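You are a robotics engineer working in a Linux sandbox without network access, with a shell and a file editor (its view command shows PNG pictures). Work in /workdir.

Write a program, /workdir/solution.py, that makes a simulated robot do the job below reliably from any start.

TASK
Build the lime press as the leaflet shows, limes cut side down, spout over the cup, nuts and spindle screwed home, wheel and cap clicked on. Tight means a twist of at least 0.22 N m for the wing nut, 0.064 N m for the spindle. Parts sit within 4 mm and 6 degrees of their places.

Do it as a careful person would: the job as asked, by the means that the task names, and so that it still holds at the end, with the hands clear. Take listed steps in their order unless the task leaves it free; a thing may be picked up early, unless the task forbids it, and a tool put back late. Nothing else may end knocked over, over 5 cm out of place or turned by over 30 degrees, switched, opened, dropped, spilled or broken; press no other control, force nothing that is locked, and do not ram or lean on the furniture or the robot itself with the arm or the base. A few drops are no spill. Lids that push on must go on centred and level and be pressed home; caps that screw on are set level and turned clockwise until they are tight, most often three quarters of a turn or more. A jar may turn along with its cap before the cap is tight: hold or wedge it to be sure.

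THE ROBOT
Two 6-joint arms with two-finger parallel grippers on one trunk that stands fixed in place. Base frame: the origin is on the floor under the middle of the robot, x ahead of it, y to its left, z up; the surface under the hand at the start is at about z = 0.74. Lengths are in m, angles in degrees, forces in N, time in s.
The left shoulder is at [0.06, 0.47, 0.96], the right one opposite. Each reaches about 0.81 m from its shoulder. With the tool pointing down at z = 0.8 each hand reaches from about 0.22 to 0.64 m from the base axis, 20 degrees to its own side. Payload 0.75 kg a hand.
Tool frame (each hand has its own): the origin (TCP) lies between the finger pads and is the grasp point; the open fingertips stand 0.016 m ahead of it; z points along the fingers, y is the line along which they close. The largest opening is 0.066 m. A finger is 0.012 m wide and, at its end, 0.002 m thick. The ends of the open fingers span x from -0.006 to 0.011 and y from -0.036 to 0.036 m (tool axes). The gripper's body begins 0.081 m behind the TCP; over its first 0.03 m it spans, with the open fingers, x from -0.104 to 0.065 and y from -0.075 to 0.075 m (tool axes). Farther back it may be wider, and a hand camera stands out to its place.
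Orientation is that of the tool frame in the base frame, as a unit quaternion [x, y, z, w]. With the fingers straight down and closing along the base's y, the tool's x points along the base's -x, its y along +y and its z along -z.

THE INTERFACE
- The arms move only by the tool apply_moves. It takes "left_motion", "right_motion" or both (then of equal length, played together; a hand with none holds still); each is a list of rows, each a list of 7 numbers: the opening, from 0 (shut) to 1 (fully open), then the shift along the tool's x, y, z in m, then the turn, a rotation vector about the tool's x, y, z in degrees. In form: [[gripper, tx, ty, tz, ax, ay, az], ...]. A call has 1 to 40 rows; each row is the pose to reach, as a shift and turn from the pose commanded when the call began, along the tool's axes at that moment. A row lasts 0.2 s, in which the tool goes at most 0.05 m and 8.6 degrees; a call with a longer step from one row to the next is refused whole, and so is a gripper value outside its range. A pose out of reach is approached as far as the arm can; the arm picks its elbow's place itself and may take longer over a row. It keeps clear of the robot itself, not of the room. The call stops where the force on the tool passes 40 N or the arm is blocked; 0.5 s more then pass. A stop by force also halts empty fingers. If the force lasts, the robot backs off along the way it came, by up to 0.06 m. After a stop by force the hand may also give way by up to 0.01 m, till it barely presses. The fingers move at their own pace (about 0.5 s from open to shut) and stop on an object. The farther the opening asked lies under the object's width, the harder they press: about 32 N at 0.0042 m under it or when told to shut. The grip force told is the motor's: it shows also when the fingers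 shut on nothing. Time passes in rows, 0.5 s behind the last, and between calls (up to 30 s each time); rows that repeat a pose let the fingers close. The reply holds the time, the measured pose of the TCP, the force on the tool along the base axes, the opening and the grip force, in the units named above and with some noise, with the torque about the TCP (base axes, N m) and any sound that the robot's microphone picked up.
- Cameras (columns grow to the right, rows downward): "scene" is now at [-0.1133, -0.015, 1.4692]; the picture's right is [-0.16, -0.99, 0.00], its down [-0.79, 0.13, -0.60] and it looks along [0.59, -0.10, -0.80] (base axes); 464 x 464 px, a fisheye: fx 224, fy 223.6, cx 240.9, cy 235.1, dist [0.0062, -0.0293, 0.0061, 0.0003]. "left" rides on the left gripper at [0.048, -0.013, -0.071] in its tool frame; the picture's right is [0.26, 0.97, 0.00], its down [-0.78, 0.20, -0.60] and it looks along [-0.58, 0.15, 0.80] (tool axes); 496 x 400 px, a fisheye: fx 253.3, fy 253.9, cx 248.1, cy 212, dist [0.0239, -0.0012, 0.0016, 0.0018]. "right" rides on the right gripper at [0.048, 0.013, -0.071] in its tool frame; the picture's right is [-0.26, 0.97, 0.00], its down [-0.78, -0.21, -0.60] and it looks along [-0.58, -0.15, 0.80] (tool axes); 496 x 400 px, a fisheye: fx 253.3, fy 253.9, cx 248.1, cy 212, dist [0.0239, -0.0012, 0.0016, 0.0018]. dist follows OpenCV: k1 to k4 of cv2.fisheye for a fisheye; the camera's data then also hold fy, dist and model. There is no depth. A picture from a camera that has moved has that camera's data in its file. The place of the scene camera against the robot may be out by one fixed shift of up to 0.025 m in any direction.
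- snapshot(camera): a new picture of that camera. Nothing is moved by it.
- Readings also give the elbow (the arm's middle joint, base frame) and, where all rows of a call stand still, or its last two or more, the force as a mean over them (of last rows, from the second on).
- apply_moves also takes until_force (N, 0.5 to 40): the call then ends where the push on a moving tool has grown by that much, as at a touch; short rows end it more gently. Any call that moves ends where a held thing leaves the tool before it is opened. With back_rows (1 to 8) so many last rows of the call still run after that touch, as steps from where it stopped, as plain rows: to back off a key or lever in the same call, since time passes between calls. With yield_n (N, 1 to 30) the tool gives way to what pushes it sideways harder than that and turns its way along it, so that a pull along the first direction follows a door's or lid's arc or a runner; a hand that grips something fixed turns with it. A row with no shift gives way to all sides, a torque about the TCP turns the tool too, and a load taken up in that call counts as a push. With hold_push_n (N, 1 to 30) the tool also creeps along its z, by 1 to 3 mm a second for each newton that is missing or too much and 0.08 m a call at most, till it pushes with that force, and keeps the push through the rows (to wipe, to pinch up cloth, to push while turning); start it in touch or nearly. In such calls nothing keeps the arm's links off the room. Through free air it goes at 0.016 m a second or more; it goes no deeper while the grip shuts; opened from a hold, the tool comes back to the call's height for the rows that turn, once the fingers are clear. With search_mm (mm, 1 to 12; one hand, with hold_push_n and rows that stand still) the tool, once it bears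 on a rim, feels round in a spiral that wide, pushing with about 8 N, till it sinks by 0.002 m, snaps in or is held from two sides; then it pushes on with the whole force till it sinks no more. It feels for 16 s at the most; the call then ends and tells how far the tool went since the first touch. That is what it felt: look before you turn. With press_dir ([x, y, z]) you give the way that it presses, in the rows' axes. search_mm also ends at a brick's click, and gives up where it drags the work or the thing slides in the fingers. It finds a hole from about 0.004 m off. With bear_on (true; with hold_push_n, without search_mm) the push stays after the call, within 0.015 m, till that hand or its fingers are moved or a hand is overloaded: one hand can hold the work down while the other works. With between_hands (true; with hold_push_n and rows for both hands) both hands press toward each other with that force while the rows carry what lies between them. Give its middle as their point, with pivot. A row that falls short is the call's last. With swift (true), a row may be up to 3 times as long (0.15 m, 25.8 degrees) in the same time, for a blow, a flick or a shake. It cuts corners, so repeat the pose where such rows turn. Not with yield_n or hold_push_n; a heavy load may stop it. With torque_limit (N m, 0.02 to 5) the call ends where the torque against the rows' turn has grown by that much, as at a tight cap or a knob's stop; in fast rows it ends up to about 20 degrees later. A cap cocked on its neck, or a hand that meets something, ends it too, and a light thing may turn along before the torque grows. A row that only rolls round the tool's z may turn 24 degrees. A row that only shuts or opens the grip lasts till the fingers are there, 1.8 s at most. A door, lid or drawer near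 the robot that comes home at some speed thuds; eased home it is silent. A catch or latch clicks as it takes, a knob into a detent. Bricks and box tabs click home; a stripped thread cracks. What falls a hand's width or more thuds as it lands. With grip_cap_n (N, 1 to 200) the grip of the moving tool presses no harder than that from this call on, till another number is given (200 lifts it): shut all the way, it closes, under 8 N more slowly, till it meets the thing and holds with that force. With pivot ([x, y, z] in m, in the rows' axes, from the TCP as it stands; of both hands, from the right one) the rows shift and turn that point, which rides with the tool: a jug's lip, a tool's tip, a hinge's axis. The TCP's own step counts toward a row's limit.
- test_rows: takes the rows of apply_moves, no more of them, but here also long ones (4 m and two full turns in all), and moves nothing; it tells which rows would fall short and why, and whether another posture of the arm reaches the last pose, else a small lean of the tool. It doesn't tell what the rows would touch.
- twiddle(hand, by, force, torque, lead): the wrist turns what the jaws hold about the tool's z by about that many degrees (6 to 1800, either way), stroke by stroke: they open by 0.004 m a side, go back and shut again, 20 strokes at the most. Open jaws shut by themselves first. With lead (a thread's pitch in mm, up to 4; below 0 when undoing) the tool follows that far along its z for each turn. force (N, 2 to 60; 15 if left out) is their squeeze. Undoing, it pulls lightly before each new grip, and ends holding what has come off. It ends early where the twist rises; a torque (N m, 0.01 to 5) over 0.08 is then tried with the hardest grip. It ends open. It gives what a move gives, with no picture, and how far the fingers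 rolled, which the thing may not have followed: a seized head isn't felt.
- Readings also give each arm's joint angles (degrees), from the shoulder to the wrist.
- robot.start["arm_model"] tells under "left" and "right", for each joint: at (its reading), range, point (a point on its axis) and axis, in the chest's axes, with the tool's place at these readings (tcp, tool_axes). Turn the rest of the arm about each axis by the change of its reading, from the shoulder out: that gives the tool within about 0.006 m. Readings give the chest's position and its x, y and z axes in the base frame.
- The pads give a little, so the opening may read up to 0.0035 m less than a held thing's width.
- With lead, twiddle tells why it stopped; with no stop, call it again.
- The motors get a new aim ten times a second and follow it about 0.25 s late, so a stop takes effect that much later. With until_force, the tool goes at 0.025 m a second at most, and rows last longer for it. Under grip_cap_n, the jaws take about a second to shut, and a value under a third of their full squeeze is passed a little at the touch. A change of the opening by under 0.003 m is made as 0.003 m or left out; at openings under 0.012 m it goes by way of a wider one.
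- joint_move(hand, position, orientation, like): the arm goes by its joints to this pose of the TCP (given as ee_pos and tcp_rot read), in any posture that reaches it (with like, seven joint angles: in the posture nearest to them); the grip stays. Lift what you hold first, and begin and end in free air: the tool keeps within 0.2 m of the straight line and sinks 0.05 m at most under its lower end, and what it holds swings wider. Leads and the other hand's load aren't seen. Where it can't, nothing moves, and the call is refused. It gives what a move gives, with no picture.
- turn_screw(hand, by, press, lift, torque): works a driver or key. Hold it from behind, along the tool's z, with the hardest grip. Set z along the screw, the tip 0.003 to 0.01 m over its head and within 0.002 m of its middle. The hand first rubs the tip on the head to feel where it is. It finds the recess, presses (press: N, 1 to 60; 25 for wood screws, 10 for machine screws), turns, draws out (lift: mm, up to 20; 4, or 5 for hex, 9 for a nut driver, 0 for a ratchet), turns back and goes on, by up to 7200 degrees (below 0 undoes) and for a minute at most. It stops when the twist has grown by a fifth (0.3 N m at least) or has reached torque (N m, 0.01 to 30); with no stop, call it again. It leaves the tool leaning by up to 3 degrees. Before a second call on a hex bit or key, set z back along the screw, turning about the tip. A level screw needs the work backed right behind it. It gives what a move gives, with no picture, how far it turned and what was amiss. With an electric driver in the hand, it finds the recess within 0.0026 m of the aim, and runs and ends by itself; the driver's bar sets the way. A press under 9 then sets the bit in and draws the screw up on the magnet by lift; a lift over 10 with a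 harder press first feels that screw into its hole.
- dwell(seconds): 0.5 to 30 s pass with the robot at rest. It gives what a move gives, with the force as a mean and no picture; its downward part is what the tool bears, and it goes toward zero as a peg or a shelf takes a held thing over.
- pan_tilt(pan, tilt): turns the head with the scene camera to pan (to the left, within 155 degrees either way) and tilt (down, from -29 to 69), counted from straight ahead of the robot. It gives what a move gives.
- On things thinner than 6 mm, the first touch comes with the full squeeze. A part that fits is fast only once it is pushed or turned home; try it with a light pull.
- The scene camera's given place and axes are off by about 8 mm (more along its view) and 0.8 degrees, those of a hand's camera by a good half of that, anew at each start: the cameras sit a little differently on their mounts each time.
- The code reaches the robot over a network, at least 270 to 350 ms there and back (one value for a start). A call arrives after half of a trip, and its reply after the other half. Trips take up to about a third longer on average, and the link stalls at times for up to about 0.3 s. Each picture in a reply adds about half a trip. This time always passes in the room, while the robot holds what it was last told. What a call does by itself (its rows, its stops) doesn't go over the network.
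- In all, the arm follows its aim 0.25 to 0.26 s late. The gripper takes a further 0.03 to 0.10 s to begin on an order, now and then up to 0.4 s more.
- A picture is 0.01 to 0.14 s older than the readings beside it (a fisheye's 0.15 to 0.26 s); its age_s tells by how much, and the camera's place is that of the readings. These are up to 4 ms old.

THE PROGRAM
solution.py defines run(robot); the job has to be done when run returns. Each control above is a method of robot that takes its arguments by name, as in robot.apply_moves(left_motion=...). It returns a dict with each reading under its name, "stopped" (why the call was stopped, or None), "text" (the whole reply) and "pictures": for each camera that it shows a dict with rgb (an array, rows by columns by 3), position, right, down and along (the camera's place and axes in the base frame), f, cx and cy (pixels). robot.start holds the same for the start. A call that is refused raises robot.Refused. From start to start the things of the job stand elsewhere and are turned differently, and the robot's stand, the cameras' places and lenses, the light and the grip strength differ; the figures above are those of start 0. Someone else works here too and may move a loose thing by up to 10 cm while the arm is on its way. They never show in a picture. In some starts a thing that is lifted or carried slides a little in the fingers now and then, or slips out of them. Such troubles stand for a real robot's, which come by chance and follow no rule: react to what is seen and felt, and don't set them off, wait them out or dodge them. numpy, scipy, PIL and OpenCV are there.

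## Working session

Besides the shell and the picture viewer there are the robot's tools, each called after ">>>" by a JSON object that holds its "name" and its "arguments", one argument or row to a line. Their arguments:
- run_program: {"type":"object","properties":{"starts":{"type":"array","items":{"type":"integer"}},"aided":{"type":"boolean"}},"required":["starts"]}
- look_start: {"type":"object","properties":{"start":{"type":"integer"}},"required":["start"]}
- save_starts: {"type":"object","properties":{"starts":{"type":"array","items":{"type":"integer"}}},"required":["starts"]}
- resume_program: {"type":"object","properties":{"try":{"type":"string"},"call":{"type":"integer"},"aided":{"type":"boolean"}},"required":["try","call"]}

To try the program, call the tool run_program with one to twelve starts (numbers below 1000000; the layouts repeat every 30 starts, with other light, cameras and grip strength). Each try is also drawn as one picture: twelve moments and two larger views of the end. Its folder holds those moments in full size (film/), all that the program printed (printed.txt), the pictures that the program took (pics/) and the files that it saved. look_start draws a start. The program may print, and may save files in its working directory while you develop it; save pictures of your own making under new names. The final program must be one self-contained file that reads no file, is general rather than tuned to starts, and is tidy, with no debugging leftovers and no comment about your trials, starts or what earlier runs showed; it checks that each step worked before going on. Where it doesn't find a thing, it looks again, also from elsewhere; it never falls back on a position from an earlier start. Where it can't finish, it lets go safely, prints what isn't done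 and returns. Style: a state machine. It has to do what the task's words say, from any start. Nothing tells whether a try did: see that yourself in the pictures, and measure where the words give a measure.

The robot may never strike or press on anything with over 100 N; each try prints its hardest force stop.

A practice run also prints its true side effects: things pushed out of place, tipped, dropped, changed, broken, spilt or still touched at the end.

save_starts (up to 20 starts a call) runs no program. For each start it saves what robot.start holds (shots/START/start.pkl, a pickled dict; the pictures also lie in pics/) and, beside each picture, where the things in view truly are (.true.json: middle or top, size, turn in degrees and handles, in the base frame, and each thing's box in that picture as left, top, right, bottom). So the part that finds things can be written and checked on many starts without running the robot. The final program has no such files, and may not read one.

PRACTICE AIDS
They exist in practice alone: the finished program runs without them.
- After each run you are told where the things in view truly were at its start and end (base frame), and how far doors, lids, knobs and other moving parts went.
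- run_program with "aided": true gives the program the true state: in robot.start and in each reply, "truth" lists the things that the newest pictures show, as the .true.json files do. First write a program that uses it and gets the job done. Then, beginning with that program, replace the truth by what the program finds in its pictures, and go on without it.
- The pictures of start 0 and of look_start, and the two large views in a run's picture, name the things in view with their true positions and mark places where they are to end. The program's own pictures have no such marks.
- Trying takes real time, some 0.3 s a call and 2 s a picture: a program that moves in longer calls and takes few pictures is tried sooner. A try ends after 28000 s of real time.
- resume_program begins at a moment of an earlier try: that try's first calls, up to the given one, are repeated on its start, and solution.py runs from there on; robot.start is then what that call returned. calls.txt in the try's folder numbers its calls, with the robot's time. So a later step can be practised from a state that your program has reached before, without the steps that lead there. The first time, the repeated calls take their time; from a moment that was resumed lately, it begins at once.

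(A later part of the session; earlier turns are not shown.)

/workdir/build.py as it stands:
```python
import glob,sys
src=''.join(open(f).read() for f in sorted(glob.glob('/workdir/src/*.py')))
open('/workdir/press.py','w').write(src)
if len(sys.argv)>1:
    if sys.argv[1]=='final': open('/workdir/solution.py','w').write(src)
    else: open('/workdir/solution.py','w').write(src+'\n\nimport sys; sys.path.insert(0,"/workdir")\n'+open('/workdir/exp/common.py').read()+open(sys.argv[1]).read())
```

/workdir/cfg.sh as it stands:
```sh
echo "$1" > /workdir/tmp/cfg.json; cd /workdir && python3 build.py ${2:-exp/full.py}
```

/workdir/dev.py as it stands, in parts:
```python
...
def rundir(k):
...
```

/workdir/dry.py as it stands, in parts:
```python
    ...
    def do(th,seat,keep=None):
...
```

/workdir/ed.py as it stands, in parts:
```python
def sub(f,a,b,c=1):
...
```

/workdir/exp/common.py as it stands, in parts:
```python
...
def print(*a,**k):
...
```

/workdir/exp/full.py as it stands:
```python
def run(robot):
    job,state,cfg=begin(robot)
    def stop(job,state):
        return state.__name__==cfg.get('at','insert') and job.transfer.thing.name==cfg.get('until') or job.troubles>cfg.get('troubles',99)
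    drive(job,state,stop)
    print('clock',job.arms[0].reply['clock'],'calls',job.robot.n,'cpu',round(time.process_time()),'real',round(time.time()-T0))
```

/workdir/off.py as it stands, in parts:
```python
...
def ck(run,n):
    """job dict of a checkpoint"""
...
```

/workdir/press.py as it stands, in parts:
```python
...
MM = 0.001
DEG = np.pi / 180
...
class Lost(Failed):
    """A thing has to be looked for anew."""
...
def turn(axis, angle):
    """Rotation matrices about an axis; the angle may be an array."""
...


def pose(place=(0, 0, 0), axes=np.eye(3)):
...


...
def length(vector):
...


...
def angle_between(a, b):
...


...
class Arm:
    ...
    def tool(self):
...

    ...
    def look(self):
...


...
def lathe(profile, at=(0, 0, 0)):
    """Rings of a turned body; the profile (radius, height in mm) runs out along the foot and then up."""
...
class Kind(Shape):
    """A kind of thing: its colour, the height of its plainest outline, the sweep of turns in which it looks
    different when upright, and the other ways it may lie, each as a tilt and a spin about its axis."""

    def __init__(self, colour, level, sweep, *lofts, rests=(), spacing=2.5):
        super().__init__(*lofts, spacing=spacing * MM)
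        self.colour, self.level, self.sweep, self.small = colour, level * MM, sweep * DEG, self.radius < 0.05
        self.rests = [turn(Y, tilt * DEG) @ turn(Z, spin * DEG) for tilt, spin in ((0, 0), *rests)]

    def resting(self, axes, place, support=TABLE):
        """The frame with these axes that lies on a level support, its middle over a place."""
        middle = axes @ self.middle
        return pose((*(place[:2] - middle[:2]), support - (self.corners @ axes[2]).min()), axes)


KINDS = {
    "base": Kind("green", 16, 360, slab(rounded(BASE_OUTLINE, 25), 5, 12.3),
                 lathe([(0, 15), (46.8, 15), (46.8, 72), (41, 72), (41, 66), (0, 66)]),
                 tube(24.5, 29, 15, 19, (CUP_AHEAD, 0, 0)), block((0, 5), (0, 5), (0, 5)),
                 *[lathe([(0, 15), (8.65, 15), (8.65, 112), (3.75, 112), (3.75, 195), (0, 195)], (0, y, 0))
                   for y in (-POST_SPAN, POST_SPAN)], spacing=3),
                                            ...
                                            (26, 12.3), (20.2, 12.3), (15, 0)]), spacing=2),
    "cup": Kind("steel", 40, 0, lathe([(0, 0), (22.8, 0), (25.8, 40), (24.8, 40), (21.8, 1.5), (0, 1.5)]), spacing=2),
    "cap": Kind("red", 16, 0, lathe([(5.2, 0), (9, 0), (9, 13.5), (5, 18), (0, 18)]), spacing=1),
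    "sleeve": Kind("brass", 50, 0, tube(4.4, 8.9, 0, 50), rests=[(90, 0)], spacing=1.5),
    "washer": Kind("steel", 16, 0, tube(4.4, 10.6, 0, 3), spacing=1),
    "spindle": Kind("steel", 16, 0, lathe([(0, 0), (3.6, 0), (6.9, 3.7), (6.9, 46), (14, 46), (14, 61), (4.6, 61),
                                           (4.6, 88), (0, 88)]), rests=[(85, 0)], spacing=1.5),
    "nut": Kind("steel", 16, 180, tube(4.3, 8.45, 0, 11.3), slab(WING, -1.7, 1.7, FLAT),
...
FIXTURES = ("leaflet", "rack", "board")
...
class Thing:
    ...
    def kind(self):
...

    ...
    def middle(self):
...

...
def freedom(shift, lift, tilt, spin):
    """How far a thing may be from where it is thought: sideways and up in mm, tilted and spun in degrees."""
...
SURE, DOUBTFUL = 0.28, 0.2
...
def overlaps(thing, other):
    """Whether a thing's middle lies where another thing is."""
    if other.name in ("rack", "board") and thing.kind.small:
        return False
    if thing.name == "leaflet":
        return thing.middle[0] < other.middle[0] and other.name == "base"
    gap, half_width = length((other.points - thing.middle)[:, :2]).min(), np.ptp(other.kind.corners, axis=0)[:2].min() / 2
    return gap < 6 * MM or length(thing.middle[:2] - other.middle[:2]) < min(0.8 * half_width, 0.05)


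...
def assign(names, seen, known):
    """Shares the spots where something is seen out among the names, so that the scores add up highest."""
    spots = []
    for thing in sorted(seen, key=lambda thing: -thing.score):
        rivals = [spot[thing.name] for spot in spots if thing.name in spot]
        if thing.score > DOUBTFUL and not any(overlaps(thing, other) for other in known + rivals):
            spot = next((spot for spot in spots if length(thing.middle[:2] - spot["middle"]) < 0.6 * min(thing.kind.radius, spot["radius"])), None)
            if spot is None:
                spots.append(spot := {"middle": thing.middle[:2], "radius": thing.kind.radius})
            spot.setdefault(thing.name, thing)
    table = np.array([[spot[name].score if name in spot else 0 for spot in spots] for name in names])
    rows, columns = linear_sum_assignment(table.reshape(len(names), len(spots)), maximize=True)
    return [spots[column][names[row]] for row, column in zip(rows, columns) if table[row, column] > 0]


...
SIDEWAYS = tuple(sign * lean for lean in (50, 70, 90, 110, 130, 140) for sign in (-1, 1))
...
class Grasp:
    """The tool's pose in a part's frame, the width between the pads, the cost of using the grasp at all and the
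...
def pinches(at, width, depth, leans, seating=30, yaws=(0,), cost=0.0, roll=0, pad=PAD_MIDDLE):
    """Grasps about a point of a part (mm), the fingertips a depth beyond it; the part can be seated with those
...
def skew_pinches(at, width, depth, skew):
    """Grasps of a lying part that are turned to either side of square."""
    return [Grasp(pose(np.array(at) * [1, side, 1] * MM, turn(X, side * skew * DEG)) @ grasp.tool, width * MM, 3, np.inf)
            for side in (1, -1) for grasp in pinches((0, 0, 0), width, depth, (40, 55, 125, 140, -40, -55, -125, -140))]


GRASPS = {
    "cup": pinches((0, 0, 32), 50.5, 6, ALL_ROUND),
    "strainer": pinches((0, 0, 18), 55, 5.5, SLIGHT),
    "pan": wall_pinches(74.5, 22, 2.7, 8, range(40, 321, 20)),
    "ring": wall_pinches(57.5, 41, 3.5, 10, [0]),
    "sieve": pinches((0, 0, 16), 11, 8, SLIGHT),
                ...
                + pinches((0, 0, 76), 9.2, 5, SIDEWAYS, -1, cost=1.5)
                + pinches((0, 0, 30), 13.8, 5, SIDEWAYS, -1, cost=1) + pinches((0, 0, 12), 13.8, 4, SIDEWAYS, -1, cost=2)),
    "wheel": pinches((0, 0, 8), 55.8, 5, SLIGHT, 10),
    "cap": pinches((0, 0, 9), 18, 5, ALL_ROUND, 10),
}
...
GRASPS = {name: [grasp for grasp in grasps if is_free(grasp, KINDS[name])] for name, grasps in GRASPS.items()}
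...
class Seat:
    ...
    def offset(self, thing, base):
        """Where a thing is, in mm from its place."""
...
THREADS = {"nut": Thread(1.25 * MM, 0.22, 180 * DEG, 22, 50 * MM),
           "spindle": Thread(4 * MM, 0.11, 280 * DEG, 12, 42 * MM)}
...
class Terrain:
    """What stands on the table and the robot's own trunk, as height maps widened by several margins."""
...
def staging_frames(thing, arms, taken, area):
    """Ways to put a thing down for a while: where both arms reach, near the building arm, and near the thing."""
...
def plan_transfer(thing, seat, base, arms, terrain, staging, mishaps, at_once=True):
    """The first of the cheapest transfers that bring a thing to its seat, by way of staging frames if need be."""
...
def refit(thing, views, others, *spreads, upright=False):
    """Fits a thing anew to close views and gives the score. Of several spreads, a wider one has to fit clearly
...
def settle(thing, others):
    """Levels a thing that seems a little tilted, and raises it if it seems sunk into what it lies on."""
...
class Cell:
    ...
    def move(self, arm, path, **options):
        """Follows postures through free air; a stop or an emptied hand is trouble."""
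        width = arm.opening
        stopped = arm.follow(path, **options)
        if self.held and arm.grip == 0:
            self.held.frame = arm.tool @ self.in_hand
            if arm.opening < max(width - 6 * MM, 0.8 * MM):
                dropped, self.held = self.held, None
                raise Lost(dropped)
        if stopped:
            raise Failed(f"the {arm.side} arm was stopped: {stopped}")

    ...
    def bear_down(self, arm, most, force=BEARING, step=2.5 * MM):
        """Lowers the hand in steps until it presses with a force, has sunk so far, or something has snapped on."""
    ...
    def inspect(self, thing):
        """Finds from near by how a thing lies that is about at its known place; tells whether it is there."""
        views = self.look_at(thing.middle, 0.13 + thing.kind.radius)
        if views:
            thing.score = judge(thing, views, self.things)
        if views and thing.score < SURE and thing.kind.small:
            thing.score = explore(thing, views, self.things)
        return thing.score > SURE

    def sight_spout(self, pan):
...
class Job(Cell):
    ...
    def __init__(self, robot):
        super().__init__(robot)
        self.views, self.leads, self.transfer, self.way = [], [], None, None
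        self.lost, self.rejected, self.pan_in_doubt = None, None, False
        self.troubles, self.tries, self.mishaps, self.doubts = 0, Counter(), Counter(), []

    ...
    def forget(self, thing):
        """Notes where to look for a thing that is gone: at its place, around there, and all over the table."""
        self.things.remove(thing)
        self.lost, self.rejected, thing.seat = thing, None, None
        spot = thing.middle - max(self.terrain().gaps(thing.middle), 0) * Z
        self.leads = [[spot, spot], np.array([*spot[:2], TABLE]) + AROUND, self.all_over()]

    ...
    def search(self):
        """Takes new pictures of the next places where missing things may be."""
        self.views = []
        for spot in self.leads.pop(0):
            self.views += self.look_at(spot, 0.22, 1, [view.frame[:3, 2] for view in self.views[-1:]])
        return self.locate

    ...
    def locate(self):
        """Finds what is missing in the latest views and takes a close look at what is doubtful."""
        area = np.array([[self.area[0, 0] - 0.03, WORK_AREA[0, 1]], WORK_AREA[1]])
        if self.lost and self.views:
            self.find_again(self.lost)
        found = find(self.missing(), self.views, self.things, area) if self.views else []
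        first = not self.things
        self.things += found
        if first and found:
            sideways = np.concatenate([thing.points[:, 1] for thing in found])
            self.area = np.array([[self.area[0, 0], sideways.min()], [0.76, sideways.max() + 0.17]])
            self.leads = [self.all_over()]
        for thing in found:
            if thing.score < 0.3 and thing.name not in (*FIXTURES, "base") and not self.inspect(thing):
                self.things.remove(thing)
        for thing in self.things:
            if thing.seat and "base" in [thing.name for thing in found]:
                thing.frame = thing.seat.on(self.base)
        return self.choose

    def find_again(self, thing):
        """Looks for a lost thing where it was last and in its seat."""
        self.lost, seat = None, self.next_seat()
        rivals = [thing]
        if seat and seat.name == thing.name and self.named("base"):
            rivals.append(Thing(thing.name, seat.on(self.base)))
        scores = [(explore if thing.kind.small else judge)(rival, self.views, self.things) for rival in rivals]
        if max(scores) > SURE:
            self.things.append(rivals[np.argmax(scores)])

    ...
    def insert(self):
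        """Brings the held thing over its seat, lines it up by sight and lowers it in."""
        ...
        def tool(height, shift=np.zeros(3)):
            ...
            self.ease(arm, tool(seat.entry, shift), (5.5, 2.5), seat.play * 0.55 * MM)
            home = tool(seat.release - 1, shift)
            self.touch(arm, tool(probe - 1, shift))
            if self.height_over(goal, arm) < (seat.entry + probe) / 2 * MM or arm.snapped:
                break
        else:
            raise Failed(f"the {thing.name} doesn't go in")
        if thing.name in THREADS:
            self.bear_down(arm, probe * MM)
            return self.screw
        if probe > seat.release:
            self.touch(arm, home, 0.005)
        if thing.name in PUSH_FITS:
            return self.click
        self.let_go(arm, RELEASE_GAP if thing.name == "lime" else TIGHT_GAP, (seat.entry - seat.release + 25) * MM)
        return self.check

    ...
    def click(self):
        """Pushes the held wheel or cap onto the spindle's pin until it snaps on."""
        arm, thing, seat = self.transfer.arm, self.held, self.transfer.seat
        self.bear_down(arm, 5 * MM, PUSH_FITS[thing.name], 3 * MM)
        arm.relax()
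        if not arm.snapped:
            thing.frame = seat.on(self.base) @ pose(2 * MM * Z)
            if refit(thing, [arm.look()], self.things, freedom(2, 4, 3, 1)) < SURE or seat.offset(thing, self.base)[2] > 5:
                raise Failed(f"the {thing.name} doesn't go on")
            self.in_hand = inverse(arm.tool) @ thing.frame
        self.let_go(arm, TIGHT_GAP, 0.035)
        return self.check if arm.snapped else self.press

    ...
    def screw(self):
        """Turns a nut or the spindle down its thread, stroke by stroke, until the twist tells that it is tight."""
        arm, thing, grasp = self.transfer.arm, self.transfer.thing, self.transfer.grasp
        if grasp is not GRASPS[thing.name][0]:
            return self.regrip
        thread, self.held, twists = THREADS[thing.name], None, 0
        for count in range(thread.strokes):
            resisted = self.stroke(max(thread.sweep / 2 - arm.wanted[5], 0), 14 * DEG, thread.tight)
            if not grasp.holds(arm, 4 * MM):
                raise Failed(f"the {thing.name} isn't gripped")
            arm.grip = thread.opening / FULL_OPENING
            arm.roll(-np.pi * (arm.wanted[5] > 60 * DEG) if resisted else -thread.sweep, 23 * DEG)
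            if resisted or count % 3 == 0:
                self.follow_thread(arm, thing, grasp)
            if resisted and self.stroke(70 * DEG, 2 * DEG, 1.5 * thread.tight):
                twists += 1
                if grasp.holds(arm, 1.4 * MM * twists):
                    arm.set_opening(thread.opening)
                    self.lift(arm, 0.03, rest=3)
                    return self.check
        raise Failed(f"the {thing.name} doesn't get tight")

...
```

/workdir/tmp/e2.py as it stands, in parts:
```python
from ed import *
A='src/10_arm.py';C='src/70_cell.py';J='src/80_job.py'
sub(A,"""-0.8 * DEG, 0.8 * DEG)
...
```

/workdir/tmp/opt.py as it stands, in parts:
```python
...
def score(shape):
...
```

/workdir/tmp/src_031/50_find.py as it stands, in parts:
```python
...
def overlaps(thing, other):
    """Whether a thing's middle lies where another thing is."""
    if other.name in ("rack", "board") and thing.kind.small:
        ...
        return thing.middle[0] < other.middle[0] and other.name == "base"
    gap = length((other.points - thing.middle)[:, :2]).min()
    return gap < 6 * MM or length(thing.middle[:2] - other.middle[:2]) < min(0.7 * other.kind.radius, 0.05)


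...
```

```bash
cd /workdir && rm -rf tmp/src_033 && cp -r src tmp/src_033 && cat > tmp/e1.py <<'EOF'
from ed import *
# progressive acceptance
sub('src/80_job.py','''        self.lost, self.rejected, self.pan_in_doubt = None, None, False
''','''        self.lost, self.rejected, self.pan_in_doubt, self.sure = None, None, False, SURE
''')
sub('src/80_job.py','''        self.lost, self.rejected, thing.seat = thing, None, None
''','''        self.lost, self.rejected, self.sure, thing.seat = thing, None, SURE, None
''')
sub('src/80_job.py','''        """Takes new pictures of the next places where missing things may be."""
        self.views = []
''','''        """Takes new pictures of the next places where missing things may be; each time a fainter fit will do."""
        self.views, self.sure = [], max(self.sure - 0.025, DOUBTFUL + 0.01)
''')
sub('src/80_job.py','''not in (*FIXTURES, "base") and not self.inspect(thing):''','''not in (*FIXTURES, "base") and self.inspect(thing) < self.sure:''')
sub('src/80_job.py','''        if max(scores) > SURE:
''','''        if max(scores) > self.sure:
''')
sub('src/70_cell.py','''is about at its known place; tells whether it is there."""''','''is about at its known place, and gives the fit's score."""''')
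sub('src/70_cell.py','''        return thing.score > SURE
''','''        return thing.score
''')
# spindle model
sub('src/16_parts.py','''lathe([(0, 0), (3.6, 0), (6.9, 3.7), (6.9, 46), (14, 46), (14, 61), (4.6, 61),
                                           (4.6, 88), (0, 88)])''','''lathe([(0, 0), (3.6, 0), (6.9, 3.7), (6.9, 46), (13.8, 46), (13.8, 61.4),
                                           (4.8, 61.4), (4.8, 88), (0, 88)])''')
# regrip where the part has slid
sub('src/80_job.py','''            self.bear_down(arm, probe * MM)
            return self.screw
''','''            self.bear_down(arm, probe * MM)
            askew = self.in_hand @ GRASPS[thing.name][0].tool
            in_line = length(askew[:3, 3]) < 3.5 * MM and angle_between(askew[:3, 2], Z) < 6 * DEG
            return self.screw if in_line else self.regrip
''')
sub('src/80_job.py','''        if grasp is not GRASPS[thing.name][0]:
            return self.regrip
''','')
EOF
python3 tmp/e1.py && cat > tmp/askew.py <<'EOF'
import sys,glob;sys.path.insert(0,'/workdir')
from off import *
from press import *
for run in sys.argv[1:]:
    for f in sorted(glob.glob(rundir(run)+'/ck_*.pkl'),key=lambda s:int(s.split('_')[-1][:-4])):
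        n=int(f.split('_')[-1][:-4]);d=ck(run,n);t=d['transfer']
        if t and d['held'] is not None and t.thing.name in THREADS and t.seat:
            a=d['in_hand']@GRASPS[t.thing.name][0].tool
            print(run,n,t.thing.name,t.grasp is GRASPS[t.thing.name][0],(a[:3,3]/MM).round(1),round(angle_between(a[:3,2],Z)/DEG,1))
EOF
python3 build.py exp/full.py; python3 tmp/askew.py 026 032 033; cat dry.py | head -60; awk 'length>120{print FILENAME": "FNR": "length}' src/*
```

```text
032 664 nut True [0.2 0.  0.6] 0.1
032 678 nut True [-0.3  0.1  0.4] 0.4
032 760 nut True [0.3 0.  1.5] 0.1
032 782 nut True [-0.  -0.   1.3] 0.4
032 860 spindle False [13.3 -0.1 -2.6] 49.8
032 875 spindle False [13.1  0.4 -2.4] 49.7
032 885 spindle True [ 0.9 -0.  -1.6] 0.2
033 781 nut True [ 0.1 -0.  -1. ] 0.1
033 793 nut True [ 0.3 -0.  -0.8] 0.3
033 871 nut True [ 0.2 -0.  -0.3] 0.2
033 882 nut True [-0.1  0.  -0.7] 0.3
033 947 spindle False [11.   0.  -4.8] 40.1
033 962 spindle False [11.2  0.3 -4.7] 39.8
033 972 spindle True [ 0.5  0.  -2.1] 0.2
"""kinematic dry run of the planners"""
import off,det,press as P,numpy as np,sys,time,pickle,cv2
from press import *
def draw(things,extra,out):
    h=P.height_map(things);im=cv2.applyColorMap(np.clip(np.sqrt(np.maximum(h,0))*5,0,255).astype(np.uint8),cv2.COLORMAP_TURBO)
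    if extra is not None: im[extra]=im[extra]//2+100
    return cv2.resize(im[150:850,350:1600][::-1,::-1],None,fx=.4,fy=.4,interpolation=cv2.INTER_AREA)
import os
ONLY=os.environ.get('ONLY','').split()
def dry(k,verbose=False):
    arms,_=off.calibrated(off.survey_run(k));things=det.things(k);edge=pickle.load(open(f'tmp/det{k}.pkl','rb'))[1]
    base=things[0];ys=np.concatenate([t.points[:,1] for t in things]);area=np.array([[edge,min(ys)],[0.76,max(ys)+.17]])
    t0=time.time();frames=plan_drag(base,things,arms,area);cover=swept_cells(frames);c,holds=rod_holds(frames,arms,Terrain([t for t in things if t.name in FIXTURES],arms))
    line=f'{k}: base {base.frame[:2,3].round(2)} {bearing(base.frame[:3,0])/DEG:.0f} -> {frames[-1][:2,3].round(2)} {bearing(frames[-1][:3,0])/DEG:.0f} hold {c:.1f} awk {base_awkwardness(frames[-1],arms[0]):.1f} {time.time()-t0:.0f}s |'
    im=[off.label(draw(things,cover,None),k)]
    Q={a.side:a.solve(pose((0.3,0.4*a.sign,1.03),pointing_down())) for a in arms}
    def do(th,seat,keep=None):
        settle(th,things);others=[t for t in things if t is not th];terr=Terrain(others,arms);taken=terr.maps[0]>0
        if keep is not None: taken=taken|keep
        tr=plan_transfer(th,seat,base,arms,terr,staging_frames(th,arms,taken,area),Counter(),keep is None)
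        if tr.seat: tr.goal=tr.seat.on(base)@tr.end_turn
        a=tr.arm;t1=th.frame@tr.start_turn@tr.grasp.tool;t2=shifted(tr.goal,Z*(tr.seat.release*MM if tr.seat else 0))@tr.grasp.tool;hp=hand_points(opening_for(tr.grasp,TIGHT_GAP))
        q1=a.solve(shifted(t1,Z*.04));pickle.dump((Q[a.side],q1,[(t.name,t.frame) for t in things]),open(f'tmp/route{k}.pkl','wb'));r1=route(a,Q[a.side],q1,Terrain(things,arms),hp)
        q2=a.solve(shifted(t2,Z*(.03+((tr.seat.entry-tr.seat.release)*MM if tr.seat else 0))))
        r2=route(a,q1,q2,terr,np.concatenate([hp,carry(inverse(tr.grasp.tool),th.kind.points[::4])]));Q[a.side]=q2
        rm=[terr.room(a,a.solve(t)[None],hand_points(opening_for(tr.grasp,g)))[0] for t,g in((t1,TIGHT_GAP),(t2,RELEASE_GAP))]
        th.frame=tr.seat.on(base) if tr.seat else tr.goal;th.seat=tr.seat
        ln=[angle_between(t[:3,2],-Z)/DEG for t in(t1,t2)]
        if verbose: print(th.name,a.side,'seat' if tr.seat else th.frame[:3,3],'lean',np.round(ln),'room',rm,'q',np.round(a.solve(t1)/DEG),np.round(a.solve(t2)/DEG),len(r1),len(r2),'top',a.tool_at(r2)[:,2,3].max().round(2))
        return f' {th.name}{a.side[0].upper()}'+(f'{max(ln):.0f}' if max(ln)>25 else '')+(f'!{min(rm)}' if min(rm)<4 else '')
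    n=0
    try:
        for th in things:
            if th.name not in (*FIXTURES,'base') and cover[map_cells(th.points)].any(): line+=do(th,next(s for s in SEATS if s.name==th.name),cover);n+=1
        base.frame=frames[-1];Q.update({a.side:a.solve(parking(a)) for a in arms});line+=' ||';im.append(draw(things,None,None))
        for seat in SEATS:
            if ONLY and seat.name not in ONLY:
                c=[t for t in things if t.name==seat.name and not t.seat]
                if c: c[0].seat=seat;c[0].frame=seat.on(base)
                continue
            c=[t for t in things if t.name==seat.name and not t.seat]
            if not c: line+=f' NO-{seat.name}';continue
            th=min(c,key=lambda t:length(t.middle-arms[0].shoulder))
            for _ in range(4):
                s=do(th,seat);n+=1
                if verbose or not th.seat or '!' in s or s[-1].isdigit(): line+=s
                if th.seat: break
    except Failed as e:
        line+=f' FAILED {th.name} {e}'
        terr=Terrain([t for t in things if t is not th],arms);st=staging_frames(th,arms,terr.maps[0]>0,area)
        line+=f' [at {th.frame[:3,3].round(3)} axis {th.frame[:3,2].round(2)} y {th.frame[:3,1].round(2)} pick {[grasp_costs(a,th.name,th.frame[None],terr)[0].min().round(1) for a in arms]} staging {len(st)} {[grasp_costs(a,th.name,st,terr)[0].min(initial=99).round(1) for a in arms]}]'.replace('np.float64','')
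        im.append(draw(things,None,None))
    print(line,n,f'{time.time()-t0:.0f}s',flush=True)
    cv2.imwrite(f'tmp/dry{k}.png',np.hstack(im))
if __name__=='__main__':
    ks=eval(sys.argv[1])
    for k in ks:
        try: dry(k,len(ks)==1)
        except Failed as e: print(k,'FAILED',e)
src/50_find.py: 122: 122
src/50_find.py: 195: 147
src/55_grasps.py: 50: 121
src/55_grasps.py: 71: 123
src/80_job.py: 360: 123
```

```bash
cd /workdir && cat > tmp/e2.py <<'EOF'
from ed import *
sub('src/16_parts.py','''    different when upright, and the other ways it may lie, each as a tilt and a spin about its axis."""

    def __init__(self, colour, level, sweep, *lofts, rests=(), spacing=2.5):''','''    different when upright, and the tilts at which it may also lie, as it comes or after a fall."""

    def __init__(self, colour, level, sweep, *lofts, rests=(), falls=(), spacing=2.5):''')
sub('src/16_parts.py','''        self.rests = [turn(Y, tilt * DEG) @ turn(Z, spin * DEG) for tilt, spin in ((0, 0), *rests)]
''','''        self.rests, self.falls = ([turn(Y, tilt * DEG) for tilt in tilts] for tilts in ((0, *rests), falls))

    def reckon_with_falls(self):
        self.rests, self.falls = self.rests + self.falls, []
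''')
sub('src/16_parts.py','rests=[(90, 0)]','rests=[90]',0)
sub('src/16_parts.py','rests=[(85, 0)]','rests=[85]')
sub('src/16_parts.py','''(21.8, 1.5), (0, 1.5)]), spacing=2),''','''(21.8, 1.5), (0, 1.5)]),
                falls=[86, 180], spacing=2),''')
sub('src/16_parts.py','''(5, 18), (0, 18)]), spacing=1),''','''(5, 18), (0, 18)]), falls=[90, 180], spacing=1),''')
sub('src/70_cell.py','''                dropped, self.held = self.held, None
                raise Lost(dropped)
''','''                dropped, self.held = self.held, None
                dropped.kind.reckon_with_falls()
                raise Lost(dropped, "has slipped out of the fingers")
''')
# long lines
sub('src/50_find.py','''    gap, half_width = length((other.points - thing.middle)[:, :2]).min(), np.ptp(other.kind.corners, axis=0)[:2].min() / 2
''','''    gap = length((other.points - thing.middle)[:, :2]).min()
    half_width = np.ptp(other.kind.corners, axis=0)[:2].min() / 2
''')
sub('src/50_find.py','''            spot = next((spot for spot in spots if length(thing.middle[:2] - spot["middle"]) < 0.6 * min(thing.kind.radius, spot["radius"])), None)
''','''            spot = next((spot for spot in spots if length(thing.middle[:2] - spot["middle"])
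                         < 0.6 * min(thing.kind.radius, spot["radius"])), None)
''')
sub('src/55_grasps.py','''    return [Grasp(pose(np.array(at) * [1, side, 1] * MM, turn(X, side * skew * DEG)) @ grasp.tool, width * MM, 3, np.inf)
            for side in (1, -1) for grasp in pinches((0, 0, 0), width, depth, (40, 55, 125, 140, -40, -55, -125, -140))]
''','''    frames = [pose(np.array(at) * [1, side, 1] * MM, turn(X, side * skew * DEG)) for side in (1, -1)]
    square = pinches((0, 0, 0), width, depth, (40, 55, 125, 140, -40, -55, -125, -140))
    return [Grasp(frame @ grasp.tool, width * MM, 3, np.inf) for frame in frames for grasp in square]
''')
sub('src/55_grasps.py','''                + pinches((0, 0, 30), 13.8, 5, SIDEWAYS, -1, cost=1) + pinches((0, 0, 12), 13.8, 4, SIDEWAYS, -1, cost=2)),
''','''                + pinches((0, 0, 30), 13.8, 5, SIDEWAYS, -1, cost=1)
                + pinches((0, 0, 12), 13.8, 4, SIDEWAYS, -1, cost=2)),
''')
sub('src/80_job.py','''            if refit(thing, [arm.look()], self.things, freedom(2, 4, 3, 1)) < SURE or seat.offset(thing, self.base)[2] > 5:
''','''            score = refit(thing, [arm.look()], self.things, freedom(2, 4, 3, 1))
            if score < SURE or seat.offset(thing, self.base)[2] > 5:
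''')
EOF
python3 tmp/e2.py && python3 build.py exp/full.py && cat > tmp/fallplan.py <<'EOF'
import sys;sys.path.insert(0,'/workdir')
from off import *
from press import *
import glob
run='033'
cks=sorted(int(f.split('_')[-1][:-4]) for f in glob.glob(rundir(run)+'/ck_*.pkl'))
for name in('cup','cap'):
    KINDS[name].reckon_with_falls()
    print(name,sorted({round(angle_between(g.tool[:3,2],-Z)/DEG) for g in GRASPS[name]}))
    n=next(n for n in cks if (t:=ck(run,n)['transfer']) and t.thing.name==name and t.seat)
    for rest in KINDS[name].rests[1:]:
      for place,yaw in(((.32,-.05),0),((.32,-.05),1),((.32,-.05),2.3),((.5,-.3),4),((.3,.35),5)):
        d=ck(run,n);th=d['transfer'].thing;things=d['things'];arms=d['arms'];base=next(t for t in things if t.name=='base');seat=d['transfer'].seat
        things=[t for t in things if t is th or t.seat or t is base or t.name in FIXTURES]
        th.frame=th.kind.resting(turn(Z,yaw)@rest,np.array(place));line=f'{name} {rest[2,2]:.1f} {place}'
        try:
            for _ in range(5):
                settle(th,things);terr=Terrain([t for t in things if t is not th],arms)
                tr=plan_transfer(th,seat,base,arms,terr,staging_frames(th,arms,terr.maps[0]>0,d['area']),Counter())
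                l1=angle_between((th.frame@tr.start_turn@tr.grasp.tool)[:3,2],-Z)/DEG
                if tr.seat: line+=f' seat{l1:.0f}';break
                th.frame=tr.goal;line+=f' {tr.arm.side[0]}{l1:.0f}/{angle_between((th.frame@tr.grasp.tool)[:3,2],-Z)/DEG:.0f}->{th.frame[2,2]:.1f}'
        except Failed as e: line+=f' {e}'
        print(line)
EOF
python3 tmp/fallplan.py
```

```text
cup [0, 15, 30, 40, 50, 60, 70, 90, 110, 130, 140]
cup 0.1 (0.32, -0.05) r26/60->1.0 seat0
cup 0.1 (0.32, -0.05) l38/50->1.0 seat0
cup 0.1 (0.32, -0.05) r36/50->1.0 seat0
cup 0.1 (0.5, -0.3) r36/50->1.0 seat0
cup 0.1 (0.3, 0.35) seat56
cup -1.0 (0.32, -0.05) r50/44->0.1 seat56
cup -1.0 (0.32, -0.05) r50/44->0.1 seat56
cup -1.0 (0.32, -0.05) r50/44->0.1 seat56
cup -1.0 (0.5, -0.3) r50/44->0.1 seat56
cup -1.0 (0.3, 0.35) l40/54->0.1 seat56
cap [0, 15, 30, 40, 50, 60, 70, 90, 110, 130, 140]
cap 0.0 (0.32, -0.05) r40/50->1.0 seat0
cap 0.0 (0.32, -0.05) r15/0->0.0 r40/50->1.0 seat0
cap 0.0 (0.32, -0.05) r40/50->1.0 seat0
cap 0.0 (0.5, -0.3) r40/50->1.0 seat0
cap 0.0 (0.3, 0.35) l0/0->0.0 l50/40->1.0 seat0
cap -1.0 (0.32, -0.05) r50/40->0.0 r40/50->1.0 seat0
cap -1.0 (0.32, -0.05) r50/40->0.0 r40/50->1.0 seat0
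cap -1.0 (0.32, -0.05) r50/40->0.0 r40/50->1.0 seat0
cap -1.0 (0.5, -0.3) r50/40->0.0 r50/40->1.0 seat0
cap -1.0 (0.3, 0.35) l50/40->0.0 l50/40->1.0 seat0
```

```bash
cd /workdir && bash cfg.sh '{"resume":["025",959],"state":"choose"}' && timeout 300 python3 mock.py | tail -3; bash cfg.sh '{"troubles":10}'
```

```text
the press is built; the cap may not be quite home
clock 464.0000000000026 calls 1218 cpu 18 real 17
```

>>> {"name": "run_program", "arguments": {
  "starts": [50]
}}

```text
start 50: the program ran to its end; ended at 2605 s after 1151 calls; force stops 0; side effects: none; picture: runs/034_start50/film.png
truly, at the start (base frame, m): screw press base middle [0.533, -0.01, 0.837], turned -90.0 degrees; juice cup middle [0.441, -0.175, 0.76], turned 95.0 degrees; pip strainer middle [0.357, 0.138, 0.751], turned 129.0 degrees; juice pan middle [0.599, 0.249, 0.754], turned -105.0 degrees; slotted press ring middle [0.734, 0.429, 0.765], turned 4.0 degrees; brass sieve middle [0.444, 0.447, 0.752], turned -43.0 degrees; lime half middle [0.423, -0.258, 0.761], turned -73.0 degrees; lime half middle [0.405, -0.326, 0.761], turned -88.0 degrees; lime half middle [0.407, -0.392, 0.761], turned -88.0 degrees; press plate middle [0.41, 0.252, 0.759], turned -90.0 degrees; crossbar middle [0.516, -0.266, 0.75], turned -89.0 degrees; brass sleeve middle [0.606, -0.291, 0.773], turned 29.0 degrees; washer middle [0.59, -0.366, 0.757], turned -87.0 degrees; brass sleeve middle [0.485, -0.422, 0.765], turned 94.0 degrees; washer middle [0.592, -0.406, 0.757], turned -87.0 degrees; wing nut middle [0.753, -0.32, 0.748], turned -44.0 degrees
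truly, at the end (base frame, m): screw press base middle [0.401, 0.205, 0.837], turned -112.0 degrees; juice cup middle [0.337, 0.231, 0.774], turned 101.0 degrees; pip strainer middle [0.338, 0.23, 0.794], turned 144.0 degrees; juice pan middle [0.427, 0.194, 0.82], turned -110.0 degrees; slotted press ring middle [0.443, 0.188, 0.841], turned 173.0 degrees; brass sieve middle [0.442, 0.187, 0.828], turned -109.0 degrees; lime half middle [0.412, 0.199, 0.833], turned 132.0 degrees; lime half middle [0.447, 0.157, 0.833], turned -97.0 degrees; press plate middle [0.445, 0.189, 0.865], turned -97.0 degrees; crossbar middle [0.44, 0.191, 0.912], turned -111.0 degrees; brass sleeve middle [0.475, 0.277, 0.877], turned 46.0 degrees; washer middle [0.475, 0.277, 0.919], turned -75.0 degrees; brass sleeve middle [0.406, 0.103, 0.877], turned 61.0 degrees; washer middle [0.406, 0.102, 0.919], turned -26.0 degrees; wing nut middle [0.405, 0.103, 0.932], turned 37.0 degrees; wing nut middle [0.475, 0.278, 0.932], turned -135.0 degrees
pick: the left hand has met something
choose: the pan isn't where it should be
put_down: the sleeve has slipped out of the fingers
insert: the sleeve has slipped out of the fingers
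pick: the washer isn't where it should be
the press is built
clock 2604.9 calls 1151 cpu 218 real 2493
```

```bash
cd /workdir; python3 tr.py 034 | cut -c1-200; grep -n -i "heard\|snap\|thud" runs/034_start50/trace.txt | cut -c1-260
```

```text
 |0 survey |38 locate [('pan', 0.3), ('nut', 0.3)] missing []
47 left pan stage w3 lean0. |57 put_down.
64 left plate stage w23 lean0. |73 put_down.
80 left strainer stage w55 lean0. |92 put_down.
99 left spindle stage w28 lean90. |110 put_down. |117 drag
134 right cup stage w50 lean15. |146 put_down.
153 left cup seat w50 lean0. |163 insert. |177 check CHECK cup [ 0.6 -0.1 0. ] [-0.5 -0.9 0. ] True
181 left strainer seat w55 lean0. |190 insert.. |201 check CHECK strainer [-0.4 0.2 -0.4] [-0.1 0.1 0. ] True
209 left pan seat w3 lean10 PRINT pick: the left hand has met something |215 recover PRINT choose: the pan isn't where it should be |220 recover |221 search |225 locate [('spindle', 0.29), ('nut', 0.3
229 left pan seat w3 lean10. |240 insert.. |251 check CHECK pan [1.4 0.4 0.1] [-0. -0.1 1.7] True
255 left ring seat w4 lean20. |265 insert.. |276 check CHECK ring [-0.9 -0.6 -0.3] [ 0.2 -0.1 0. ] True
280 left sieve seat w11 lean0. |289 insert.. |300 check CHECK sieve [ 2.1 0. -0.3] [-0.1 0.2 0. ] True |304 check CHECK pan [1. 0.1 0.2] [-0.2 -0.1 1.8] True
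308 right lime stage w44 lean0. |318 put_down.
325 left lime seat w44 lean25. |337 insert.. |350 check CHECK lime [-1.6 -1.3 -0.1] [ 0.3 0.1 -0. ] True
354 right lime stage w44 lean0. |364 put_down.
371 left lime seat w44 lean25. |381 insert.. |392 check CHECK lime [2. 0.8 1.4] [-0.1 0.2 0. ] True
396 right lime stage w44 lean0. |406 put_down.
413 left lime seat w44 lean25. |423 insert.. |436 check CHECK lime [1.8 1.8 1.6] [ 0. -0. 0.] True
440 left plate seat w23 lean0. |449 insert.. |460 check CHECK plate [2.3 1.4 1. ] [ 0. -0.1 -0. ] True |464 check CHECK pan [1.1 0.1 0.4] [-0.2 -0.2 1.9] True
468 right sleeve stage w18 lean10. |478 put_down ['stopped in row 5 (right hand): the held thing left the tool; the com PRINT put_down: the sleeve has slipped out of the fingers |479 recover |481 sear
486 right sleeve stage w18 lean0. |495 put_down.
502 left sleeve seat w18 lean0. |512 insert.. |524 check CHECK sleeve [ 0.2 0.1 -0. ] [0.1 0.3 0. ] True
528 right sleeve stage w18 lean0. |538 put_down.
545 left sleeve seat w18 lean10. |555 insert ['stopped in row 5 (left hand): the held thing left the tool; the comm PRINT insert: the sleeve has slipped out of the fingers |556 recover |558 check CHEC
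569 left sleeve seat w18 lean10. |579 insert.. |595 check CHECK sleeve [0.8 0.1 0.1] [ 0. -0.1 -0. ] True
599 right crossbar stage w30 lean0. |609 put_down.
616 left crossbar seat w30 lean10. |626 insert.. |639 check CHECK crossbar [ 0.2 -0.6 0.2] [-0.2 -0. -0.1] True
643 right washer stage w21 lean0. |654 put_down.
661 left washer seat w21 lean10. |672 insert.. |687 check CHECK washer [-0.3 -0.3 0. ] [0. 0.1 0. ] True
691 right washer stage w21 lean0. |701 put_down.
708 left washer seat w21 lean10 PRINT pick: the washer isn't where it should be |713 recover |714 search |720 locate [('spindle', 0.29), ('nut', 0.3), ('pan', 0.29)] missing []
720 right washer stage w21 lean10. |731 put_down.
738 left washer seat w21 lean0. |749 insert.. |764 check CHECK washer [ 0.2 -0.1 -0.2] [0.2 0.2 0. ] True
768 right nut stage w39 lean40. |778 put_down.
785 left nut seat w17 lean0. |795 insert... |807 screw |857 check CHECK nut [-1. -1.5 2.1] [ -1. 0.3 -50.1] True
862 right nut stage w38 lean57. |873 put_down.
881 left nut stage w39 lean50. |891 put_down.
899 left nut seat w17 lean0. |908 insert..... |928 screw |973 check CHECK nut [-0.5 0.8 -0. ] [ -0.1 -0. -59.3] True
978 left spindle seat w28 lean30. |987 insert....... |1002 regrip. |1012 screw |1038 check CHECK spindle [ 0.1 -1.8 0. ] [ 0.4 0.2 -127.2] True
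1043 right wheel stage w56 lean10. |1056 put_down.
1064 left wheel seat w56 lean0. |1075 insert.. |1086 click....... ['heard: snap'] |1096 check CHECK wheel [-0.7 2.7 0.3] [-0.4 0.1 0. ] True
1100 right cap stage w18 lean15. |1110 put_down.
1117 left cap seat w18 lean0. |1128 insert.. |1140 click... ['heard: snap'] |1146 check CHECK cap [-1.4 2.3 0.3] [-0.3 0.1 -0. ] True |1150 finish |1151 report PRINT the press is built PRINT clock 260
1311:1093 2489s/2384    l 2 TOUCH [440.5 186.5 950.2] err [ -0.7   0.3 -16.3] [ 0.2 -1.6  0.4] F [-4.5  3.8 21.8] op54.3  ['heard: snap']
1372:1143 2591s/2481    l 2 TOUCH [439.8 185.2 980.8] err [ 0.3  0.3 -7.9] [-0.2 -0.6  0. ] F [-5.6  4.9  9.8] op16.8  ['heard: snap']
```

View /workdir/runs/034_start50/film.png

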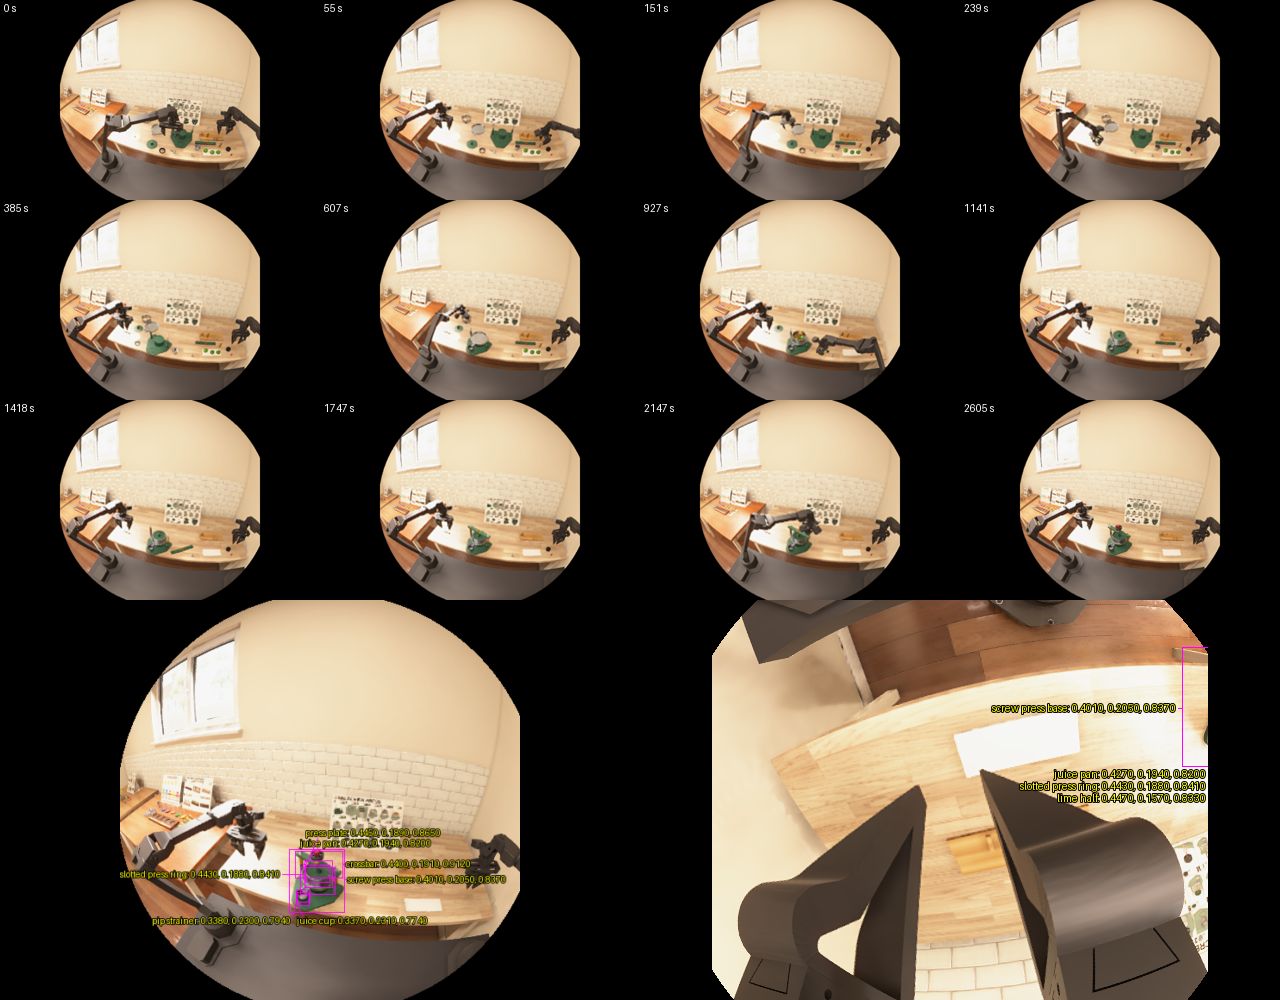

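```bash
cd /workdir && ls runs/034_start50 | grep -v ck_ ; python3 tr.py 034 468 487 | cut -c1-250; echo; python3 tr.py 034 545 570 | cut -c1-250
```

```text
calls.txt
film
film.png
fits.pkl
log.pkl
pics
printed.txt
solution.py
trace.txt
468 1047s/945 fit pan [466, 468] 0.41 [-0.4 0.3 0.2] [0.1 0. 0.1] 0.3s
468 1047s/945 fit pan [466, 468] 0.41 [-0. -0. 0.] [ 0. -0. 0.] 0.1s
468 1047s/946 fit base [466, 468] 0.43 [-0.4 0.4 0.3] [ 0.1 -0. 0.3] 0.1s
468 1047s/946 fit pan [466, 468] 0.40 [-0. -0. 0.] [-0. 0. 0.] 0.2s
468 1047s/946 CHECK pan [1.1 0.1 0.4] [-0.2 -0.2 1.9] True
468 1047s/946 STATE choose
468 1047s/951 STATE pick right sleeve stage w18 lean10
469 1060s/958 l 24 [ 300. 400. 1030.] err [ 0.2 -0.1 -1.8] [ 0.1 -0.4 -0.1] F [ 6.1 -2. 2.4] op66.0
470 1066s/961 r 21 [ 610.5 -324.1 838.6] err [ 0.5 -2. -1.8] [-0. 0.1 -0.1] F [2.2 0.5 2.1] op66.0
471 1066s/962 fit sleeve [471] 0.52 [ 0.1 0.5 -0. ] [ 0. 0. -0.] 0.1s
472 1069s/964 r 5 [ 602.4 -294.7 823.6] err [-0. 1.3 -1.8] [ 0. -0.4 -0.1] F [1.8 0.3 2.7] op32.0
473 1069s/965 fit sleeve [471, 473] 0.56 [-0.1 0.1 0.2] [-0. 0. 0.] 0.2s
474 1071s/966 r 2 [ 602.6 -294.6 819.3] err [ 0.4 -0.4 -0.1] [-0.2 0.1 0.3] F [-9.7 -3.5 1. ] op32.0
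475 1073s/967 r 6 [ 602.6 -294.6 799. ] err [-1.3 -0.4 -0.7] [-0.2 -0.1 0.3] F [2.3 0. 2.3] op32.0
476 1075s/968 r 3 TOUCH [ 602.6 -294.6 795. ] err [0. 0.9 1.4] [ 0.2 0. -0.2] F [3.7 0.8 2.3] op32.0
477 1076s/969 r open 0.0 -> 16.6 sq32 moved [ 0.2 -0.1 0.5]
478 1078s/971 r 4 [ 602.4 -293.7 818.1] err [-1.1 1.6 2.1] [-0. -0.2 -0.3] F [ 6.7 2.8 -5.4] op16.6
478 1078s/971 STATE put_down right sleeve stage w18 lean10
479 1080s/972 r 22 [367.2 2.5 811. ] err [ -65.2 -370.2 -41.4] [ 2.4 0.1 14. ] F [ 1.1 -0.3 0.3] op0.0 stopped in row 5 (right hand): the held thing left the tool; the commanded pose is now the measur
479 1080s/972 PRINT put_down: the sleeve has slipped out of the fingers
479 1080s/972 STATE recover right sleeve stage w18 lean10
480 1082s/973 r open 7.0 -> 6.0 sq0 moved [ 0. -0.2 -0. ]
481 1083s/974 r 4 [ 602.6 -288.8 894.3] err [1.5 0.4 4.9] [-0.1 0.5 0.1] F [ 1.1 0.1 -5.5] op6.0
481 1083s/974 STATE choose
481 1083s/974 STATE search
483 1087s/977 r 4 [ 571.1 -317.2 882.2] err [ 0.3 -0.9 1.3] [0.1 0.3 0.1] F [-3.2 -1. 0.6] op65.5
485 1092s/980 r 15 [ 586. -296.1 887.3] err [ 0.4 -0.3 0.3] [0.1 0.1 0.1] F [-12.3 -3.6 -1.3] op65.5
486 1092s/981 STATE locate
486 1092s/982 [('spindle', 0.29), ('nut', 0.3), ('pan', 0.29)] missing []
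486 1092s/982 STATE choose
486 1092s/987 STATE pick right sleeve stage w18 lean0
487 1102s/992 r 14 [ 609.9 -317.2 838.8] err [ 0.4 -1.3 0.3] [ 0.1 0.2 -0.1] F [-8.2 -1.9 0.2] op65.5

545 1230s/1110 fit sleeve [545] 0.58 [-0.5 -0.3 -0.2] [-0. 0.2 0. ] 0.1s
545 1230s/1110 STATE choose
545 1230s/1116 STATE pick left sleeve seat w18 lean10
546 1243s/1123 r 25 [ 300. -400. 1030.] err [-0.1 0.1 -2.5] [ 0.1 -0.3 0.2] F [5.2 2.5 2.4] op25.1
547 1250s/1127 l 27 [340.9 -54.7 830.9] err [-0.3 -1.5 0.1] [ 0.1 -0.1 0.1] F [ 1.2 -2.2 2.7] op66.0
548 1250s/1128 fit sleeve [548] 0.61 [ 1. 0.4 -0. ] [ 0.1 -0. -0. ] 0.1s
549 1253s/1130 l 4 [366.7 -38.7 815.9] err [-1.7 1.1 -1.6] [ 0.1 -0.3 -0.3] F [ 1.5 -1.8 2.4] op32.0
550 1253s/1131 fit sleeve [548, 550] 0.61 [-0.1 -0. -0.2] [-0. -0. 0.] 0.1s
551 1255s/1131 l 2 [366.7 -38.7 812. ] err [ 0.8 -0.2 1.2] [0.1 0.1 0.1] F [-3.6 4.9 1.7] op32.0
552 1257s/1132 l 5 [366.7 -38.7 791.6] err [-0.2 -0.1 -0.1] [0.1 0.1 0.2] F [ 1. -0.7 3.6] op32.0
553 1259s/1134 l 3 TOUCH [366.7 -38.7 787.6] err [-0.3 0.4 -0.2] [-0.1 -0.1 -0.3] F [ 1.2 -2.1 2.7] op32.0
554 1260s/1135 l open 0.0 -> 16.8 sq33 moved [ 0.8 -0.2 0.3]
555 1262s/1137 l 4 [366.7 -38.2 812.4] err [2.4 0.1 5.6] [-0.1 0.5 -0. ] F [ 0.5 -2.2 -5.2] op16.6
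555 1262s/1137 STATE insert left sleeve seat w18 lean10
556 1264s/1139 l 19 [ 372.5 111.1 1011.9] err [-117.7 48.6 127.2] [ -8.7 1.3 -51.6] F [ 2. -1.3 0.2] op0.0 stopped in row 5 (left hand): the held thing left the tool; the commanded pose is now the mea
556 1264s/1139 PRINT insert: the sleeve has slipped out of the fingers
556 1264s/1139 STATE recover left sleeve seat w18 lean10
557 1266s/1140 l open 7.0 -> 6.0 sq0 moved [ 0. -0. 0.1]
558 1267s/1141 l 4 [365. -34.5 937.9] err [ 2.1 -0.1 5.3] [-0.1 0.5 0. ] F [ 1.6 -1.5 -3.4] op6.0
558 1267s/1141 STATE choose
558 1267s/1141 STATE check left pan seat None
560 1273s/1145 l 16 [361.5 228.4 956.9] err [ 0.2 3.7 -1. ] [-0. -0. -0.4] F [ 0.4 -0.3 3.4] op65.5
562 1278s/1148 l 15 [398.3 267.5 938.9] err [ 1.7 -0.2 -0.6] [-0.3 0. -0.4] F [-0.1 -0.4 3. ] op65.5
563 1278s/1149 fit pan [561, 563] 0.41 [-0.2 0.3 0.6] [-0. -0. 0.2] 0.3s
563 1278s/1149 fit pan [561, 563] 0.42 [-0. 0. 0.1] [ 0. -0.1 0.1] 0.1s
563 1278s/1149 fit base [561, 563] 0.38 [-0.1 1.1 0.1] [ 0.1 -0. 0.4] 0.1s
563 1278s/1150 fit pan [561, 563] 0.40 [ 0.1 -0. 0.1] [ 0. 0. -0.] 0.2s
563 1278s/1150 CHECK pan [ 2. 0.4 -0.3] [-0.1 -0.1 2.1] True
563 1278s/1150 STATE choose
563 1278s/1150 STATE search
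564 1286s/1154 l 24 [ 300. 400. 1030.] err [ 0.3 0.6 -2.1] [ 0.1 -0.5 -0.4] F [ 4.7 -1.8 2.1] op65.5
565 1292s/1157 r 22 [377.8 -42.8 879.5] err [0.6 3.3 2.2] [-0.2 0.1 -0.2] F [1.3 2. 3.1] op66.0
567 1299s/1161 r 23 [ 300. -400. 1030.] err [-1.6 0.4 -0.3] [ 0.1 0.1 -0.1] F [6.2 1.6 2.7] op66.0
568 1305s/1164 l 24 [352.6 10.3 876.4] err [-0.4 -0.1 -2.2] [-0. -0. 0.2] F [ 0.3 -1.5 3.7] op65.5
569 1305s/1165 STATE locate
569 1305s/1166 [('spindle', 0.29), ('nut', 0.3), ('pan', 0.29)] missing []
569 1305s/1166 STATE choose
569 1305s/1172 STATE pick left sleeve seat w18 lean10
570 1319s/1179 l 24 [369.3 -8.9 830.8] err [ 0.3 -1.6 0.6] [-0. 0.2 -0.1] F [-0.3 0.4 2.9] op65.5
```

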